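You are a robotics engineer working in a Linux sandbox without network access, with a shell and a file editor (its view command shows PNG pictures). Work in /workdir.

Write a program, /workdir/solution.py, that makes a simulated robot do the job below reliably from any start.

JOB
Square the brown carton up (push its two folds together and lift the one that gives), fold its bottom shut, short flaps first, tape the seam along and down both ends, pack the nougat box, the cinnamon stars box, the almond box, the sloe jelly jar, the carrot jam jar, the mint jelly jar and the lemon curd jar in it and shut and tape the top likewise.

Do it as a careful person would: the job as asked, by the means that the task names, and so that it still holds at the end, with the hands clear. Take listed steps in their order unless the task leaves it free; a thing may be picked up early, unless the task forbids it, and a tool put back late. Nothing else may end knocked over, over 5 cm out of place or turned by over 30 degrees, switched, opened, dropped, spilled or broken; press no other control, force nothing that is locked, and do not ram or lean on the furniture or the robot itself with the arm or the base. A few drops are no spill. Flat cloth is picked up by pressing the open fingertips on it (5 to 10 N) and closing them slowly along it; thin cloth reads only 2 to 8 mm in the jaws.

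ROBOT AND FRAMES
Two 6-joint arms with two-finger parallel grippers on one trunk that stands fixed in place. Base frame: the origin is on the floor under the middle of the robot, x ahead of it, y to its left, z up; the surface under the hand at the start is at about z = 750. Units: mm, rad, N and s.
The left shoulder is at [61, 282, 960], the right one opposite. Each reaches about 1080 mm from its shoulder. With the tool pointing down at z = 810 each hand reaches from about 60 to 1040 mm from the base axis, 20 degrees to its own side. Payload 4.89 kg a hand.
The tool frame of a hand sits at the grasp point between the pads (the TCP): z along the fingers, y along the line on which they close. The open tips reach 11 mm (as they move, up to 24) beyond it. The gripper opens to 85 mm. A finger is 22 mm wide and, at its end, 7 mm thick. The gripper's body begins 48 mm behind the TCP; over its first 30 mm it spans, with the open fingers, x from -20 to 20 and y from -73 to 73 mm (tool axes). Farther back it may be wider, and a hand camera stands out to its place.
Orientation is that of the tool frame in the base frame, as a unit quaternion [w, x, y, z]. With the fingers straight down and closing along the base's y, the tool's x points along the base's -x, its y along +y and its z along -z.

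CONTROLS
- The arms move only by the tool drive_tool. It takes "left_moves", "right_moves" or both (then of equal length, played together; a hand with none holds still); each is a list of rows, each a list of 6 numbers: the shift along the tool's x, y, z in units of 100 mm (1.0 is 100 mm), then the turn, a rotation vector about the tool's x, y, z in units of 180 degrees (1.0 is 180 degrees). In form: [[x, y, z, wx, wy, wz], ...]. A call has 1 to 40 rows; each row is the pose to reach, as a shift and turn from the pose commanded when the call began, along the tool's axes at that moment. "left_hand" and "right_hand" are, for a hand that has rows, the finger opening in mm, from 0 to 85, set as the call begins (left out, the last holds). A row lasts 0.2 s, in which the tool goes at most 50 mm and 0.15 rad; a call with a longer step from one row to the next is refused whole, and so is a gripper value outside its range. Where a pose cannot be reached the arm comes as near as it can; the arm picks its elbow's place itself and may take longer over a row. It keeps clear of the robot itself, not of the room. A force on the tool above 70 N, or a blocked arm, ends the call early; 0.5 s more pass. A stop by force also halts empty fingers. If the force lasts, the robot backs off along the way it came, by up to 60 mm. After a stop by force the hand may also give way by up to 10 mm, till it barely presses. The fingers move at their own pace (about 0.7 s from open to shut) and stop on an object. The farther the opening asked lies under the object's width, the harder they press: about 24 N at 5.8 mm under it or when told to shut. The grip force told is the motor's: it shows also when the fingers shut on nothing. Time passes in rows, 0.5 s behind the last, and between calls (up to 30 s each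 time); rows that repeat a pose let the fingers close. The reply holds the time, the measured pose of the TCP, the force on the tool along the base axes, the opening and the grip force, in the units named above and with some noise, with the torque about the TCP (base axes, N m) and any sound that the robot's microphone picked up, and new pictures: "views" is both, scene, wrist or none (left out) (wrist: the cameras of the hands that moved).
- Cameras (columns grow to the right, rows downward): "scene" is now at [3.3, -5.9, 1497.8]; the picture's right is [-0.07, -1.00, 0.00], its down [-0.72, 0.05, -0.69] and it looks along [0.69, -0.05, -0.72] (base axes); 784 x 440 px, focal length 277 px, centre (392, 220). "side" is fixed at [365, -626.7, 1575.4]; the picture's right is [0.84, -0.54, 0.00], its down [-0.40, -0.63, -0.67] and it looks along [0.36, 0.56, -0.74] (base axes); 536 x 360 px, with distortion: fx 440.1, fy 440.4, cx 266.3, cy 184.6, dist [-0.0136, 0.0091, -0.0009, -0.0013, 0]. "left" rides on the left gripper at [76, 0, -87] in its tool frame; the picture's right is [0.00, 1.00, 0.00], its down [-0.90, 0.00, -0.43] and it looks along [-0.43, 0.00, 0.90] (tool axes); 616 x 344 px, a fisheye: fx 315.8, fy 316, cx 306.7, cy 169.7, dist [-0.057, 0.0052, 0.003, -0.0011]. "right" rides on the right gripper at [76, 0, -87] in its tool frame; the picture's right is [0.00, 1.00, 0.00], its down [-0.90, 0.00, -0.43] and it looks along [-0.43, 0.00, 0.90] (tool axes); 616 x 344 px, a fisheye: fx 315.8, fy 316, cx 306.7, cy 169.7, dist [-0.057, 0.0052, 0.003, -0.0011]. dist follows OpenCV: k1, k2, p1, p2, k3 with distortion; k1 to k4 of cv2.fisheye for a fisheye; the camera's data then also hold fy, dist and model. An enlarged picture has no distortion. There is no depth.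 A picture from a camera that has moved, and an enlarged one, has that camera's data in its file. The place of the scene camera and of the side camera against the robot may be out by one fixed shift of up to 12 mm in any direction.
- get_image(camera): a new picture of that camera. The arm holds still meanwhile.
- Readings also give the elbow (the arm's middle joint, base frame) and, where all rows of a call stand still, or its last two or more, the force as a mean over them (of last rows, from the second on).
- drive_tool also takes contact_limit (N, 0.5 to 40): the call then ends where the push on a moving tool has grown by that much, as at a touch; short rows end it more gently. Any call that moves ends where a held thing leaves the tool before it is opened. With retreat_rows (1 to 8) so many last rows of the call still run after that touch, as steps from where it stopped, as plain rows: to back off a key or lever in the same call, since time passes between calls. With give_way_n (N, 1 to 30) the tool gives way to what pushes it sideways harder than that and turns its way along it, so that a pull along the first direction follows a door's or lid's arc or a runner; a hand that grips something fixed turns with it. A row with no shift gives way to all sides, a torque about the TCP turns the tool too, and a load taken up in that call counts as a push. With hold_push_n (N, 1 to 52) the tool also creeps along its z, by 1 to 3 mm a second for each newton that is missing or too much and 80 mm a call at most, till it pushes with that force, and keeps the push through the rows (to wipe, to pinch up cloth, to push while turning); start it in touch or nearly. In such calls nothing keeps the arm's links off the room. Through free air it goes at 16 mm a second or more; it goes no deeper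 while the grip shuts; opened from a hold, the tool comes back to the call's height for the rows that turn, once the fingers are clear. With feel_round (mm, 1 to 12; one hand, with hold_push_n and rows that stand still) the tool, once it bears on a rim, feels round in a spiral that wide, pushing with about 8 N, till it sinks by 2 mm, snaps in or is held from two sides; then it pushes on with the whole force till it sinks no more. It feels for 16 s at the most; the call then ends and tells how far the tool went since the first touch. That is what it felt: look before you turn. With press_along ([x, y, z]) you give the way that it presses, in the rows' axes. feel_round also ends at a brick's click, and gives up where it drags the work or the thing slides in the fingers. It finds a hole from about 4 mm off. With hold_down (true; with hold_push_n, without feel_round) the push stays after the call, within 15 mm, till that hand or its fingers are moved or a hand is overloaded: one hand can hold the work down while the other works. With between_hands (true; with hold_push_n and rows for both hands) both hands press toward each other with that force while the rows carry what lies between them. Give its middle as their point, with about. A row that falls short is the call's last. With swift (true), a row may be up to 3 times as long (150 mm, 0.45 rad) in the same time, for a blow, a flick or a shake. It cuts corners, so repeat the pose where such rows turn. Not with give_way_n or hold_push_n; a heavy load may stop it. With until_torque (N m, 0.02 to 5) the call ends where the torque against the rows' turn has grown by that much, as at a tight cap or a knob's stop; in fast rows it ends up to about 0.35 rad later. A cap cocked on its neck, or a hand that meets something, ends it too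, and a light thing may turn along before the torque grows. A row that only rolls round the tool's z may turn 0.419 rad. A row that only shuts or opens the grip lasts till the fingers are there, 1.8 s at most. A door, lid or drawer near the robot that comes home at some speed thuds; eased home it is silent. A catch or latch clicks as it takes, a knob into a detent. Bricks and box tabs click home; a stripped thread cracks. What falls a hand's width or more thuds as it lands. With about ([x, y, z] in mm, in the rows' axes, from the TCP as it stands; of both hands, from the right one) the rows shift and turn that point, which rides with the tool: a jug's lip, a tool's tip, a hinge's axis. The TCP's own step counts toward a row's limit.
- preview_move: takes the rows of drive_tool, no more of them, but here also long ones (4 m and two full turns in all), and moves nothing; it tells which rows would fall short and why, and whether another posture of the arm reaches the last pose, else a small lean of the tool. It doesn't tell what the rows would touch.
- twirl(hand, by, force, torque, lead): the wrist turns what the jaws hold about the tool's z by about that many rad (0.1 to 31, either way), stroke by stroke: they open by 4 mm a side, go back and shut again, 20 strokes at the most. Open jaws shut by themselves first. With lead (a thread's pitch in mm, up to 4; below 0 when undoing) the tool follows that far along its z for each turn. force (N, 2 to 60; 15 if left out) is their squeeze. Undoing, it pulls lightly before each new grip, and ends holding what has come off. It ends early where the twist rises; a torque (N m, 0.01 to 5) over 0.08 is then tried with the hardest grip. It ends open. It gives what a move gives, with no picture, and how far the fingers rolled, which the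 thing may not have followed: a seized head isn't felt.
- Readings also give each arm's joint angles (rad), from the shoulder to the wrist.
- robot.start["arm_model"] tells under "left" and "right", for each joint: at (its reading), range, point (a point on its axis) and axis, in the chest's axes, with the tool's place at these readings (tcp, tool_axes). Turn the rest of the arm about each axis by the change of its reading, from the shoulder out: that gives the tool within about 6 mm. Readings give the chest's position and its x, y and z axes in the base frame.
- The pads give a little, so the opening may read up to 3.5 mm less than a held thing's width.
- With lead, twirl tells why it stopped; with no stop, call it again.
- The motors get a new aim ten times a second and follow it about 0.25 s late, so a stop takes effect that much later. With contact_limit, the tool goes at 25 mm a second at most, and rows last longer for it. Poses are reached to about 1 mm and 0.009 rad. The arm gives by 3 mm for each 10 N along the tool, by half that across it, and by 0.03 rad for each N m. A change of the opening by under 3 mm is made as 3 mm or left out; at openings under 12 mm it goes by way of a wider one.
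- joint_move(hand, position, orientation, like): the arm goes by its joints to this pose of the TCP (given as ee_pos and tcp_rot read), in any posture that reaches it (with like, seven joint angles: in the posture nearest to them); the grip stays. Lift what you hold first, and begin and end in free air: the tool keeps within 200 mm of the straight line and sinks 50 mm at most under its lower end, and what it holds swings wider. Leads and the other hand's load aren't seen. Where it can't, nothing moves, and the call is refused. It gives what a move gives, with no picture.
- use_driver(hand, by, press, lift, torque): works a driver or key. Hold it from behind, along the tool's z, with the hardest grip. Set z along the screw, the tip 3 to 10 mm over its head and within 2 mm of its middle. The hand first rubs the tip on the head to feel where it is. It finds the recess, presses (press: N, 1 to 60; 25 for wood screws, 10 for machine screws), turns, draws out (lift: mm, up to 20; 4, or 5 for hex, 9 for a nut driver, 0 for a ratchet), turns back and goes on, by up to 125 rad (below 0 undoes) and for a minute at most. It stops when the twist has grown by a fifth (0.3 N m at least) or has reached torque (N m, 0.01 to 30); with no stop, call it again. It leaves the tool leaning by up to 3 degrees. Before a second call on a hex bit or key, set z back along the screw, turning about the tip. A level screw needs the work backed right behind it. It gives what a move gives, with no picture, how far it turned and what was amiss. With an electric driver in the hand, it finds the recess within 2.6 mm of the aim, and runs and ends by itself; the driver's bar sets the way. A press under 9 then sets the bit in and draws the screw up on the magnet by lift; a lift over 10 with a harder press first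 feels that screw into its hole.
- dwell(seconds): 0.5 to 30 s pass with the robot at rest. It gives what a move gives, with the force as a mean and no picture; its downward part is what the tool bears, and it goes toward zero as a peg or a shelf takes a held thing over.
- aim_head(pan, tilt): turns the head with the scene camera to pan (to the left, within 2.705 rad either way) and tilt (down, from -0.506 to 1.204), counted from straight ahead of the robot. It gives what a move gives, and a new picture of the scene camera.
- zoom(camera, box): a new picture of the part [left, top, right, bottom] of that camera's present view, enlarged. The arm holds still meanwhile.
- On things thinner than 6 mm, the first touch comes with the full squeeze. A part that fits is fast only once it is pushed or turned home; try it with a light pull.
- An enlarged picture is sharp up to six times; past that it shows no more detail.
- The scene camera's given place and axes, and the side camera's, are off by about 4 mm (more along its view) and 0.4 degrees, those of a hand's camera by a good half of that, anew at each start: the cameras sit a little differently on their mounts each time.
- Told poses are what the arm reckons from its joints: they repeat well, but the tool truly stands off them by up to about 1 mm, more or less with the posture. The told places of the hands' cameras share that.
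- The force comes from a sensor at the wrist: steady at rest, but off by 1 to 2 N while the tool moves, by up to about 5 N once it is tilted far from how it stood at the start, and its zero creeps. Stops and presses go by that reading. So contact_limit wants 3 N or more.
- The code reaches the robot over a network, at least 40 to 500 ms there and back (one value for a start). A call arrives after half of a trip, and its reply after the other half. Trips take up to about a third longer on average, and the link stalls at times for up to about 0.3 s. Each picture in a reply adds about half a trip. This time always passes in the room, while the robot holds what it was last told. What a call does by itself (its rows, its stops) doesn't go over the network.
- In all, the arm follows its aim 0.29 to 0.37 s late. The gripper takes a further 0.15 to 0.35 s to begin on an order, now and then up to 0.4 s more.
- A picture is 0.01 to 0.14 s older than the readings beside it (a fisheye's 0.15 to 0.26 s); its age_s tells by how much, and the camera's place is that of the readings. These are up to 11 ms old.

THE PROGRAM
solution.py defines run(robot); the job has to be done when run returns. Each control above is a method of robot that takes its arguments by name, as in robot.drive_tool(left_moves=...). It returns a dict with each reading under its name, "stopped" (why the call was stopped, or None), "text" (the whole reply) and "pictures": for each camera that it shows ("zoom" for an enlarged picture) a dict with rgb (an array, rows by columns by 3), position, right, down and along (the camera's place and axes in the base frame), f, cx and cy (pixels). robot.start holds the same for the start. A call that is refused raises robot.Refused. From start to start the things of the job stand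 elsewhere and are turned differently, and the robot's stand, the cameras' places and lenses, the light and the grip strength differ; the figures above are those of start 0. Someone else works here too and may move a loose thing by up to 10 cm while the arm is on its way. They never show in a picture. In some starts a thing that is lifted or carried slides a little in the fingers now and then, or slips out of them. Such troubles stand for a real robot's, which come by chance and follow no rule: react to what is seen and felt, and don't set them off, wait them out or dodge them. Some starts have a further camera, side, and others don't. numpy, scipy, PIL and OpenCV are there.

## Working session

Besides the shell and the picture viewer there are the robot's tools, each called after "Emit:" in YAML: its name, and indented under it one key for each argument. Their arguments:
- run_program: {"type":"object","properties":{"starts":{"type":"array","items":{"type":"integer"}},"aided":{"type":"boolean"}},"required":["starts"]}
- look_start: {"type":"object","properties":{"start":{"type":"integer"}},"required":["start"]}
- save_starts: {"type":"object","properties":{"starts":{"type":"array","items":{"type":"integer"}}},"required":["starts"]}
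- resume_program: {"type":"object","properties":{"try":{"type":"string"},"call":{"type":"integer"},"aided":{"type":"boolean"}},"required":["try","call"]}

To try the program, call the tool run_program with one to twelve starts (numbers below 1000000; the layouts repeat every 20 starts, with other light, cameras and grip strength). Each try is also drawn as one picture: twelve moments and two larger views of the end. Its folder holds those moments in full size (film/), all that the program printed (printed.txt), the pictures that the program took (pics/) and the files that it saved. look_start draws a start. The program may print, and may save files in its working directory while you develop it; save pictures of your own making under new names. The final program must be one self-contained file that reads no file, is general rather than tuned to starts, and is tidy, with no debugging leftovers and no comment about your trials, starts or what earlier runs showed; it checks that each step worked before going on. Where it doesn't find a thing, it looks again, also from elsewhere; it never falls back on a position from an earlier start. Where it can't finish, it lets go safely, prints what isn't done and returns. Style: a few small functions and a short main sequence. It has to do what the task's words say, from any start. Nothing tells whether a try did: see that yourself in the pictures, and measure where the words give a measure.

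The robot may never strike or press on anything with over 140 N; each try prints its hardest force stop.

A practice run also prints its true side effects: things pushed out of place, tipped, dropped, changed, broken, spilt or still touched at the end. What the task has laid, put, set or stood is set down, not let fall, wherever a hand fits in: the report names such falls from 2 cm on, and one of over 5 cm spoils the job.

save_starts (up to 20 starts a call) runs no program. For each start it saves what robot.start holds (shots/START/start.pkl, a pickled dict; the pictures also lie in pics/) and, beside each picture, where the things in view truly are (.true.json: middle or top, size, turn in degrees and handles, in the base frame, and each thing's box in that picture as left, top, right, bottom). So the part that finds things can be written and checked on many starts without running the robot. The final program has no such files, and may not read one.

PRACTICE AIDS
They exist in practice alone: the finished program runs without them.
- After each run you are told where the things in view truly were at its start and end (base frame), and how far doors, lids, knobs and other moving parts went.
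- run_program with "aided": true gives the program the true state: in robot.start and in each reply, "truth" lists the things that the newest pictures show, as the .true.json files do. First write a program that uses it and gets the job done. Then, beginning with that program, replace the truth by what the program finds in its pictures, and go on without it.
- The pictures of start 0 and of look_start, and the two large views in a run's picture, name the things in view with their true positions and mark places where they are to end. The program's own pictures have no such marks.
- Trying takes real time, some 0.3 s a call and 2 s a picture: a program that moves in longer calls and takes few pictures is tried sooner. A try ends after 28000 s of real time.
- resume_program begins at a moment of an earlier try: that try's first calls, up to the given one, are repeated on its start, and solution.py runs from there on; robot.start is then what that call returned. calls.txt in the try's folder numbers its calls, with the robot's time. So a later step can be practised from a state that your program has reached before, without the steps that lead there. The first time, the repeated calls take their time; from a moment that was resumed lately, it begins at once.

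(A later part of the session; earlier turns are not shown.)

View /workdir/v/m.png

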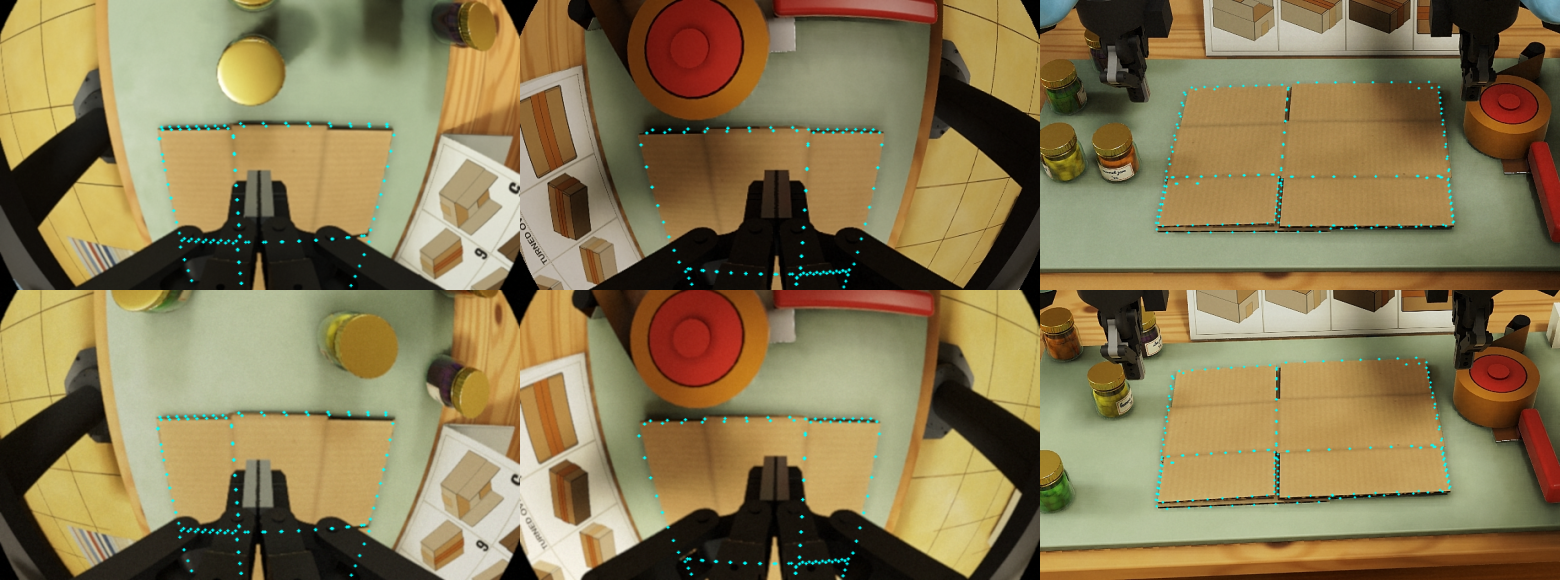

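```bash
cd /workdir && ls && ls n && cat n/lib.py && cat n/see.py
```

```text
__pycache__
clr.py
data.py
dev
fake.py
gaps.py
geo.py
mk.sh
mont.py
n
off.py
packopt.py
pics
pr.py
runs
shots
solution.py
start0
t1.py
t2.py
t3.py
t4.py
tv.py
v
dbg.py
lib.py
open.py
pack.py
pv.py
pv2.py
pv3.py
see.py
shut.py
x1.py
x2.py
x3.py
x4.py
x5.py
x6.py
xf.py
import re

import cv2
import numpy as np
from scipy.spatial.transform import Rotation

HANDS = ('left', 'right')
SIDE = {'left': 1, 'right': -1}


class Failed(Exception):
    """A step did not work."""


# ---------------------------------------------------------------- poses (4 x 4, mm and degrees)

def shift(x=0.0, y=0.0, z=0.0):
    pose = np.eye(4)
    pose[:3, 3] = x, y, z
    return pose


def turn(axis, degrees):
    pose = np.eye(4)
    pose[:3, :3] = Rotation.from_euler(axis, degrees, degrees=True).as_matrix()
    return pose


def sin(degrees):
    return np.sin(np.radians(degrees))


def cos(degrees):
    return np.cos(np.radians(degrees))


def rotvec(a, b):
    return Rotation.from_matrix(a[:3, :3].T @ b[:3, :3]).as_rotvec()


def blend(a, b, part):
    pose = a.copy()
    pose[:3, 3] += part * (b - a)[:3, 3]
    pose[:3, :3] = a[:3, :3] @ Rotation.from_rotvec(part * rotvec(a, b)).as_matrix()
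    return pose


def tip(opening=0):
    """From the fingertips back to the TCP."""
    return shift(z=13 * (opening / 85) ** 2 - 24)


DOWN = turn('y', 180)
inv = np.linalg.inv


# ---------------------------------------------------------------- the two arms

class Arms:
    def __init__(self, robot):
        self.robot = robot
        self.reply = robot.start
        self.aim = {hand: self.pose(hand) for hand in HANDS}
        self.carrying = None
        self.heard = ''

    def pose(self, hand):
        pose = shift(*self.reply[hand + '_ee_pos'])
        pose[:3, :3] = Rotation.from_quat(np.roll(self.reply[hand + '_tcp_rot'], -1)).as_matrix()
        return pose

    def force(self, hand):
        return np.array(self.reply[hand + '_ft_force'])

    def width(self, hand):
        return self.reply[hand + '_gripper_width']

    def sync(self, *hands):
        for hand in hands:
            self.aim[hand] = self.pose(hand)

    def move(self, left=None, right=None, grip=None, step=48, **options):
        """Take the hands through their poses side by side; true if a touch ended the move."""
        goals = {hand: list(np.reshape(poses, (-1, 4, 4)))
                 for hand, poses in zip(HANDS, (left, right)) if poses is not None}
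        rows = {hand: [self.aim[hand]] for hand in goals}
        for k in range(max(map(len, goals.values()))):
            legs = {hand: (rows[hand][-1], poses[min(k, len(poses) - 1)]) for hand, poses in goals.items()}
            count = int(max(max(np.linalg.norm((b - a)[:3, 3]) / step, np.linalg.norm(rotvec(a, b)) / 0.145)
                            for a, b in legs.values())) + 1
            for hand, (a, b) in legs.items():
                rows[hand] += [blend(a, b, (i + 1) / count) for i in range(count)]
        options.update({hand + '_hand': float(opening) for hand, opening in (grip or {}).items()})
        return any(self.drive({hand: poses[first:first + 40] for hand, poses in rows.items()}, options)
                   for first in range(1, len(rows[hand]), 40))

    def drive(self, rows, options):
        moves = {hand + '_moves': [[*map(float, (inv(self.aim[hand]) @ pose)[:3, 3] / 100),
                                    *map(float, rotvec(self.aim[hand], pose) / np.pi)] for pose in poses]
                 for hand, poses in rows.items()}
        self.reply = self.robot.drive_tool(**moves, **options)
        self.heard += ' '.join(re.findall('heard: .*', self.reply['text']))
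        stopped = self.reply['stopped'] or ('a pose was out of reach' if 'out of reach' in self.reply['text'] else '')
        if not stopped or 'as much as was asked' in stopped:
            for hand, poses in rows.items():
                self.aim[hand] = poses[-1].copy()
                if stopped:
                    self.aim[hand][:3, 3] = self.reply[hand + '_ee_pos']
            return bool(stopped)
        self.sync(*rows)
        parted = re.search(r'row (\d+) \((\w+) hand\): the held thing left', stopped)
        if parted and parted[2] != self.carrying:      # fingertips that only pressed on something came off it
            return self.move(**{hand: poses[int(parted[1]) - 1:] for hand, poses in rows.items()}, **options)
        raise Failed(stopped)

    def moved(self, hand, x=0.0, y=0.0, z=0.0):
        return shift(x, y, z) @ self.aim[hand]

    def press_down(self, hand, newtons):
        """Go down till the hand bears on the work with about that force."""
        for _ in range(3):
            missing = newtons - self.force(hand)[2]
            if abs(missing) < 0.2 * newtons:
                return
            self.move(**{hand: [self.moved(hand, z=-np.clip(0.35 * missing, -5, 5))] * 2})

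# ---------------------------------------------------------------- pictures

class View:
    """A picture with its camera, and the direction and strength of its edges."""

    def __init__(self, picture, offset=0):
        self.camera = picture
        self.eye = np.array(picture['position']) + offset
        self.axes = np.array([picture[axis] for axis in ('right', 'down', 'along')])
        self.logs = np.log(cv2.GaussianBlur(picture['rgb'].astype(np.float32), (0, 0), 0.9) + 12)
        bright = self.logs.mean(axis=2, keepdims=True)
        channels = np.dstack([bright, 1.5 * (self.logs - bright)])
        slope = cv2.Sobel(channels, -1, 1, 0) / 8 + 1j * cv2.Sobel(channels, -1, 0, 1) / 8
        doubled = (slope ** 2).sum(axis=2)
        doubled /= np.abs(doubled) + 0.03 * np.sqrt(np.abs(doubled)) + 1e-9
        self.edges = np.dstack([doubled.real, doubled.imag]).astype(np.float32)

    def pixels(self, points):
        """Where points are in the picture, as column + 1j * row."""
        camera = self.camera
        x, y, z = np.moveaxis((points - self.eye) @ self.axes.T, -1, 0)
        scale = 1 / np.maximum(z, 1)
        if camera.get('model') == 'fisheye':
            off_axis = np.hypot(x, y) + 1e-9
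            angle = np.arctan2(off_axis, z).clip(max=1.5)
            scale = angle * np.polyval([*camera['dist'][::-1], 1], angle ** 2) / off_axis
        return camera['cx'] + camera['f'] * x * scale + 1j * (camera['cy'] + camera.get('fy', camera['f']) * y * scale)

    def read(self, image, pixels):
        rows = np.pad(pixels.ravel(), (0, -pixels.size % 1024)).reshape(-1, 1024)
        values = cv2.remap(image, rows.real.astype(np.float32), rows.imag.astype(np.float32), cv2.INTER_LINEAR)
        return values.reshape(-1, image.shape[2])[:pixels.size].reshape(*pixels.shape, -1)

    def tint(self, points):
        """How much redder and how much bluer than green the points look."""
        logs = self.read(self.logs, self.pixels(points))
        return logs[..., ::2] - logs[..., 1:2]

    def agreement(self, points, ways, blur):
        """How plainly an edge runs through each point along its way; blur in mm."""
        pixels = self.pixels(points)
        way = (self.pixels(points + ways) - pixels) ** 2
        sigma = max(0.5, blur * self.camera['f'] / np.linalg.norm(points.reshape(-1, 3)[0] - self.eye))
        edges = self.read(cv2.GaussianBlur(self.edges, (0, 0), sigma), pixels)
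        return -(edges[..., 0] * way.real + edges[..., 1] * way.imag) / (np.abs(way) + 1e-12)

    def shows(self, points, panels):
        """Which points are in the picture and behind none of the panels."""
        pixels, (height, width) = self.pixels(points), self.logs.shape[:2]
        u, v = panels[:, 1] - panels[:, 0], panels[:, -1] - panels[:, 0]
        sight = (self.eye - points) @ np.linalg.pinv(np.stack([u, v, np.cross(u, v)], axis=1))
        start = (points - panels[:, :1]) @ np.linalg.pinv(np.stack([u, v, np.cross(u, v)], axis=1))
        part = -start[..., 2] / (sight[..., 2] + 1e-15)
        hit = (start + part[..., None] * sight)[..., :2]
        hidden = ((part > 0.012) & (np.abs(hit - 0.5).max(axis=-1) < 0.5)).any(axis=0)
        return ~hidden & (abs(pixels.real / width - 0.5) < 0.49) & (abs(pixels.imag / height - 0.5) < 0.49)


def dots(panels):
    """Points along the borders of panels, and the border's direction at each."""
    sides = np.roll(panels, -1, axis=-2) - panels
    count = 32 // panels.shape[-2]
    points = panels[..., None, :] + sides[..., None, :] * (np.arange(count)[:, None] + 0.5) / count
    ways = np.broadcast_to(sides[..., None, :] / 50, points.shape)
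    return points.reshape(len(panels), -1, 3), ways.reshape(len(panels), -1, 3)


def fit(views, shape, guesses, spread, blur=5):
    """The values near the guesses for which shape's outline lies best on the pictures' edges, and how well."""
    random = np.random.default_rng(0)
    best, spread = np.atleast_2d(guesses).astype(float), np.array(spread, float)
    for _ in range(7):
        tries = best[np.arange(max(700, len(best))) % len(best)]
        tries[len(best):] += spread * random.uniform(-1, 1, tries[len(best):].shape)
        panels = shape(tries)
        points, ways = dots(panels)
        shown = [view.shows(points[0], panels[0]) for view in views]
        scores = np.hstack([view.agreement(points[:, mask], ways[:, mask], blur) if mask.any() else tries[:, :1] * 0
                            for view, mask in zip(views, shown)]).mean(axis=1)
        best, spread, blur = tries[np.argsort(-scores)[:14]], spread * 0.6, blur * 0.62
    return best[0], scores.max()


def placed(values, local):
    """local moved and turned by each row of values: x, y, z and yaw come first there."""
    x, y, z, yaw = values.T[:4, :, None, None]
    ground = (local[..., 0] + 1j * local[..., 1]) * np.exp(1j * np.radians(yaw)) + x + 1j * y
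    return np.stack([ground.real, ground.imag, local[..., 2] + z + 0 * ground.real], axis=-1)


def ring(radius, z=0):
    angles = np.arange(16) * 22.5
    return np.c_[radius * cos(angles), radius * sin(angles), [z] * 16] * [1.01, 1.01, 1]


def oblong(x, y, length, width, z=0):
    corners = np.array([(-1, -1), (1, -1), (1, 1), (-1, 1), (-1, -1)]) * [length / 2, width / 2] + [x, y]
    return np.c_[np.concatenate([np.linspace(a, b, 4, endpoint=False) for a, b in zip(corners, corners[1:])]), [z] * 16]


def carton_panels(values, posture):
    """Walls and upper flaps. values: x, y, z under the middle, yaw, the walls' angle, and how far
    the right, far, left and near flaps are folded. posture: 'lying', 'bottom up' or 'upright'."""
    short, fold = 72.5 * np.exp(1j * np.radians(values[:, 4:5])), values[:, 5:9]
    start = np.array([-105, 105, 105, -105]) + np.array([-1, -1, 1, 1]) * short
    end = np.roll(start, -1, axis=1)
    out = -1j * (end - start) / abs(end - start)
    hinge = np.array([48, 44, 48, 44]) + 0 * fold
    foot = -50 + 0 * fold if posture == 'upright' else -hinge - 73.5
    a, b, rim = start + 3.7 * out, end + 3.7 * out, hinge + 2 * sin(fold)
    reach, rise, inset = -73.5 * sin(fold) * out, rim + 73.5 * cos(fold), 2j * out
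    ground = np.hstack([np.stack([a, b, b, a], -1), np.stack([a + inset, b - inset, b - inset + reach, a + inset + reach], -1)])
    up = np.hstack([np.stack([foot, foot, hinge, hinge], -1), np.stack([rim, rim, rise, rise], -1)])
    if posture == 'lying':
        return placed(values, np.stack([-up, -ground.real, ground.imag + short.imag[..., None] + 3.7], -1))
    return placed(values, np.stack([ground.real, ground.imag, up - foot[0, 0]], -1))
```

```bash
cd /workdir && cat n/open.py && cat n/shut.py
```

```text
# ---------------------------------------------------------------- squaring up

def square_up(arms, flat):
    """Push the two folds together and lift the right one. flat: the right fold's middle on the board."""
    def left_crease(angle):
        return 145 * cos(min(angle, 55))

    def lifter(angle, squeeze, crease):
        lean = np.interp(angle, [8, 25, 50, 90, 115], [0, 15, 25, 38, 45])
        y = crease - 145 * cos(angle) - 2 * sin(angle) + squeeze
        z = 4 + 145 * sin(angle) + (2 if angle > 60 else 0)
        return flat @ shift(-20, y, z) @ turn('x', -lean) @ turn('z', 90) @ DOWN @ shift(11, 0, -14)

    def stop(angle, squeeze):
        lean = np.interp(angle, [55, 90], [0, 25])
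        z = 22 * sin(lean) - 2
        y = left_crease(angle) + 210 + (4 * sin(angle) if angle < 70 else (4 - z * cos(angle)) / sin(angle))
        return flat @ shift(-20, y - squeeze, 4 + z) @ turn('x', -lean) @ turn('z', -90) @ DOWN @ shift(11, 0, -24)

    def at_fold(squeeze):
        return flat @ shift(-20, squeeze - 11, 26) @ turn('z', 90) @ DOWN

    arms.move(shift(z=120) @ stop(2, -4), shift(z=120) @ at_fold(-4), grip={'left': 0, 'right': 0})
    keep(arms, 'hover', 'left'); keep(arms, 'hover', 'right'); keep(arms, 'hover', 'scene', flat[:3, 3] + V(0, 178, 0))
    heights = (55, 25, 8, 2, 0)
    arms.move([shift(z=z) @ stop(2, -4) for z in heights] + [stop(2, s) for s in (0, 4, 8, 11, 11)],
              [shift(z=z) @ at_fold(-4) for z in heights] + [at_fold(s) for s in (0, 4, 8, 11, 11)])
    show(arms, 'pressed')
    angles = [3.7, 4.3, 5, 6, 7, 8, 10, 12, 14, 17, 21, 25, 30, *np.linspace(36, 92, 11), 92]
    squeezes = np.interp(angles, [0, 6, 14, 30], [11, 10, 5, 0])
    arms.move([stop(a, s) for a, s in zip(angles, squeezes)],
              [lifter(a, s, left_crease(a)) for a, s in zip(angles, squeezes)])
    arms.move(right=[lifter(a, -2 * i, left_crease(92)) for i, a in enumerate(range(85, 30, -7))])
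    arms.move(arms.moved('left', -20, 30, 90), arms.moved('right', -20, -20, 80))


def stand_up(arms, tube, angle, spot):
    """Take the lying tube by its short bottom flaps, crease it square and stand it bottom up on spot."""
    def pinch(hand, frame, angle, back=0, rise=0):
        side = SIDE[hand]
        along = {'left': 2, 'right': -14}[hand] + rise
        return (frame @ shift(-103 - back, 105 * side) @ turn('x', 90 - angle) @ shift(0, 2 * side, along)
                @ turn('y', 0.3 * back - 45) @ DOWN)

    def both(steps):
        return [[pinch(hand, frame, angle) for frame, angle in steps] for hand in HANDS]

    def approach(hand, start):
        return [start] + [pinch(hand, tube, angle, back, rise) for back, rise in
                          ((42, 25), (40, 10), (40, 10), (26, 6), (12, 2), (0, 0))]

    left, right = (pinch(hand, tube, angle) for hand in HANDS)
    arms.move(approach('left', shift(left[0, 3] - 60, left[1, 3] + 70, 930) @ turn('z', -45) @ turn('y', -30) @ DOWN),
              approach('right', shift(right[0, 3] - 55, right[1, 3] - 50, 930) @ turn('y', -25) @ turn('z', 45) @ DOWN),
              grip={'left': 38, 'right': 38})
    arms.move([left] * 3, [right] * 3, grip={'left': 0, 'right': 0})
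    show(arms, 'pinched')
    place = shift(spot[0, 3] - 30, spot[1, 3], 883)
    above = shift(z=28) @ place
    steps = [(blend(tube, above, min(1, k / 8)) @ turn('y', 7.5 * max(0, k - 2)), angle + (90 - angle) * k / 14)
             for k in range(1, 15)]
    steps += [(above @ turn('z', (90 - a) / 2) @ turn('y', 90), a) for a in [135] * 7 + [90]]
    steps += [(shift(z=z) @ place @ turn('y', 90), 90) for z in (18, 12)]
    arms.move(*both(steps))
    arms.move(*both([(shift(z=z) @ place @ turn('y', 90), 90) for z in (8, 4, 0, -3)]), contact_limit=4)
    st(arms, 'down')
    arms.move(right=[arms.aim['right']] * 2, grip={'right': 44})
    held = inv(place) @ arms.aim['left']
    swing = [blend(place, shift(*spot[:2, 3], 883), min(1, k / 6)) @ turn('z', 90 * k / 11) @ held for k in range(1, 12)]
    clear = arms.moved('right', -20, -40, 90)
    wait = shift(spot[0, 3] + 60, spot[1, 3] - 190, 1070) @ turn('x', 20) @ turn('z', 90) @ DOWN
    arms.move([arms.aim['left']] + swing, [clear] + [blend(clear, wait, k / 11) for k in range(1, 12)])
    arms.move([arms.aim['left']] * 2, grip={'left': 50})
    arms.move([arms.moved('left', 0, 20, 60), arms.moved('left', -20, 110, 80)])

# ---------------------------------------------------------------- folding and taping
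# top: the middle of the face to be shut, x along the seam and away from the robot.

def on_flap(angle, radius, gap):
    """Inward and upward from a hinge to a point beside a flap that is folded by angle."""
    return radius * sin(angle) - gap * cos(angle), radius * cos(angle) + gap * sin(angle)


def fold_short_flaps(arms, top):
    """Fold both short flaps; the open right hand ends holding the two down."""
    def far(angle, radius, gap=0):
        inward, up = on_flap(angle, radius, 2 + gap)
        across = np.interp(angle, [30, 70], [0, -33])
        return top @ shift(64.5 - inward, across, up - 4.5) @ turn('x', 8) @ turn('z', 90) @ DOWN @ tip(85)

    def near(angle, radius, gap=0):
        inward, up = on_flap(angle, radius, 2 + gap + 11 * abs(cos(angle + 35)))
        return top @ shift(inward - 107, 5, up - 6) @ turn('y', -35) @ DOWN @ tip()

    angles = (0, 15, 30, 45, 58, 70, 82, 92, 99, 99)
    arms.move([near(0, 110, 20), near(0, 75, 20), near(0, 50, 20), near(0, 48, 8)]
              + [near(min(98, 1.12 * a), 48) for a in angles],
              [far(0, 110, 22), far(0, 80, 22), far(0, 58, 22), far(0, 58, 8)]
              + [far(a, np.interp(a, [45, 90], [58, 64])) for a in angles], grip={'left': 0, 'right': 85})
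    arms.move([top @ shift(-95, 5, 98) @ turn('y', -35) @ DOWN @ tip(),
               top @ shift(0, 150, 100) @ turn('x', -45) @ turn('z', -90) @ DOWN @ tip()])


def fold_long_flaps(arms, top):
    """Crease the long flaps one after the other; let go, they keep the short ones down."""
    def edge(hand, out, up):
        side = SIDE[hand]
        return top @ shift(0, out * side, up) @ turn('x', -45 * side) @ turn('z', -90 * side) @ DOWN @ tip()

    arc = ((145, 95), (138, 50), (120, 48), (103, 58), (87, 67), (73, 72), (63, 70), (53, 64), (44, 56), (37, 45), (32, 32), (29, 19), (28, 10))
    arms.move([edge('left', *p) for p in arc + ((28, 5), (28, 0), (28, 0))])
    arms.press_down('left', 20)
    arms.move(right=[arms.moved('right', z=50), arms.moved('right', z=105)])
    arms.move(right=[edge('right', *p) for p in arc + ((28, 5), (28, 5))], grip={'right': 0})
    arms.move(*([edge(hand, *p) for p in ((45, 30), (70, 55), (110, 110))] for hand in HANDS))


def hold_seam(arms, top):
    """The left hand's two fingertips press both long flaps down near the robot's end."""
    def at(up):
        return top @ shift(-60, 0, up + 7) @ turn('y', -40) @ DOWN @ tip(56)

    arms.move([at(z) for z in (85, 45, 32, 22, 12, 4, -2, -4, -4)], grip={'left': 56})
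    arms.press_down('left', 20)


def hold_behind(arms, top):
    """The left hand gets out of the gun's way and holds the carton down behind it."""
    def at(up):
        return top @ shift(80, 16, up + 7) @ turn('x', -45) @ turn('z', -90) @ DOWN @ tip()

    arms.move([top @ shift(-25, 10, 35) @ inv(top) @ arms.aim['left'],
               top @ shift(-55, 105, 45) @ turn('z', -45) @ turn('y', -42) @ DOWN @ tip(),
               top @ shift(-10, 55, 32) @ inv(top) @ at(0)], grip={'left': 70})
    arms.move([at(z) for z in (18, 10, 4, 0, -4, -5, -5)], grip={'left': 0})
    arms.press_down('left', 22)


GUN_GRASP = shift(-194, 33.3, 1) @ turn('y', -45) @ DOWN


def take_gun(arms, gun):
    """gun: the roller's middle, x away from the handle."""
    grasp = gun @ GUN_GRASP
    arms.move(right=[shift(-20, 0, 190) @ grasp, grasp @ shift(z=-70)], grip={'right': 50})
    keep(arms, 'pre gun', 'right')
    arms.move(right=[grasp @ shift(z=-back) for back in (45, 22, 8, 0)])
    arms.move(right=[grasp] * 3, grip={'right': 0})
    arms.move(right=shift(0, -40, 180) @ grasp, step=40)


def put_gun_back(arms, gun):
    grasp = gun @ GUN_GRASP
    arms.move(right=[shift(0, -40, 180) @ grasp] + [shift(z=z) @ grasp for z in (60, 25, 10, 3, 0)])
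    arms.carrying = None
    arms.move(right=[grasp] * 2, grip={'right': 50})
    arms.move(right=[grasp @ shift(z=-40), shift(-40, 0, 170) @ grasp])


def bear_on(arms, pose, normal, depth, give):
    """Press the roller on a face. pose(depth) aims that far behind it; the depth that is right comes back."""
    free = arms.force('right') @ normal
    for _ in range(4):
        arms.move(right=[pose(depth)] * 2, step=8)
        missing = 6.5 - (arms.force('right') @ normal - free)
        show(arms, ' bear %.1f %.1f' % (depth, 6.5 - missing))
        depth += give * missing
        if abs(missing) < 2:
            return depth
    raise Failed('the roller found no hold on the carton')


def tape(arms, top):
    """Roll the tape up the far wall, along the seam and down the near wall, and cut it there."""
    def roller(along, up, lean):
        return top @ shift(along, 0, up) @ turn('y', lean) @ turn('x', 90) @ GUN_GRASP

    def roll(*points):
        arms.move(right=[roller(*point) for point in points])

    ahead, upward = top[:3, 0], top[:3, 2]
    arms.move(right=[shift(y=-90) @ roller(130, 60, 60), roller(140, 10, 85)] + [roller(132, -48, LEAN)] * 2)
    far = 121 - bear_on(arms, lambda depth: roller(121 - depth, -48, LEAN), ahead, 11, 1.5)
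    roll(*((far, up, LEAN) for up in (-37, -26, -15, -5)))
    show(arms, 'wall')
    roll((far + 3, 2, 92), (far + 8, 10, 86), (far + 5, 16, 79), (far - 3, 17, 71), *[(far - 12, 17, 62)] * 2)
    up = 12 - bear_on(arms, lambda depth: roller(far - 12, 12 - depth, 62), upward, 5, 0.8)
    roll(*((along, up, 62) for along in (88, 74, 58, 42, 28)))
    show(arms, 'top')
    hold_behind(arms, top)
    edge = far - 220
    roll(*zip(np.linspace(16, edge + 14, 8), np.linspace(up, up - 3.5, 8), np.linspace(60, 35, 8)),
         *((edge + a, up + b, 35) for a, b in ((5, -3.5), (-1, -3), (-6, 1), (-12, 4), (-17, 1), (-19, -6), (-18, -14), (-18, -14))))
    show(arms, 'round')
    near = edge - 12 + bear_on(arms, lambda depth: roller(edge - 12 + depth, -6, 35), -ahead, 8, 0.9)
    roll(*((near, -down, 35) for down in (14, 24, 34, 43, 50)), *((near + 1, -50, lean) for lean in (40, 45, 49, 52, 52)))
    show(arms, 'cut')
    roll((near - 12, -50, 52), (near - 30, -40, 52))


LEAN = 96
```

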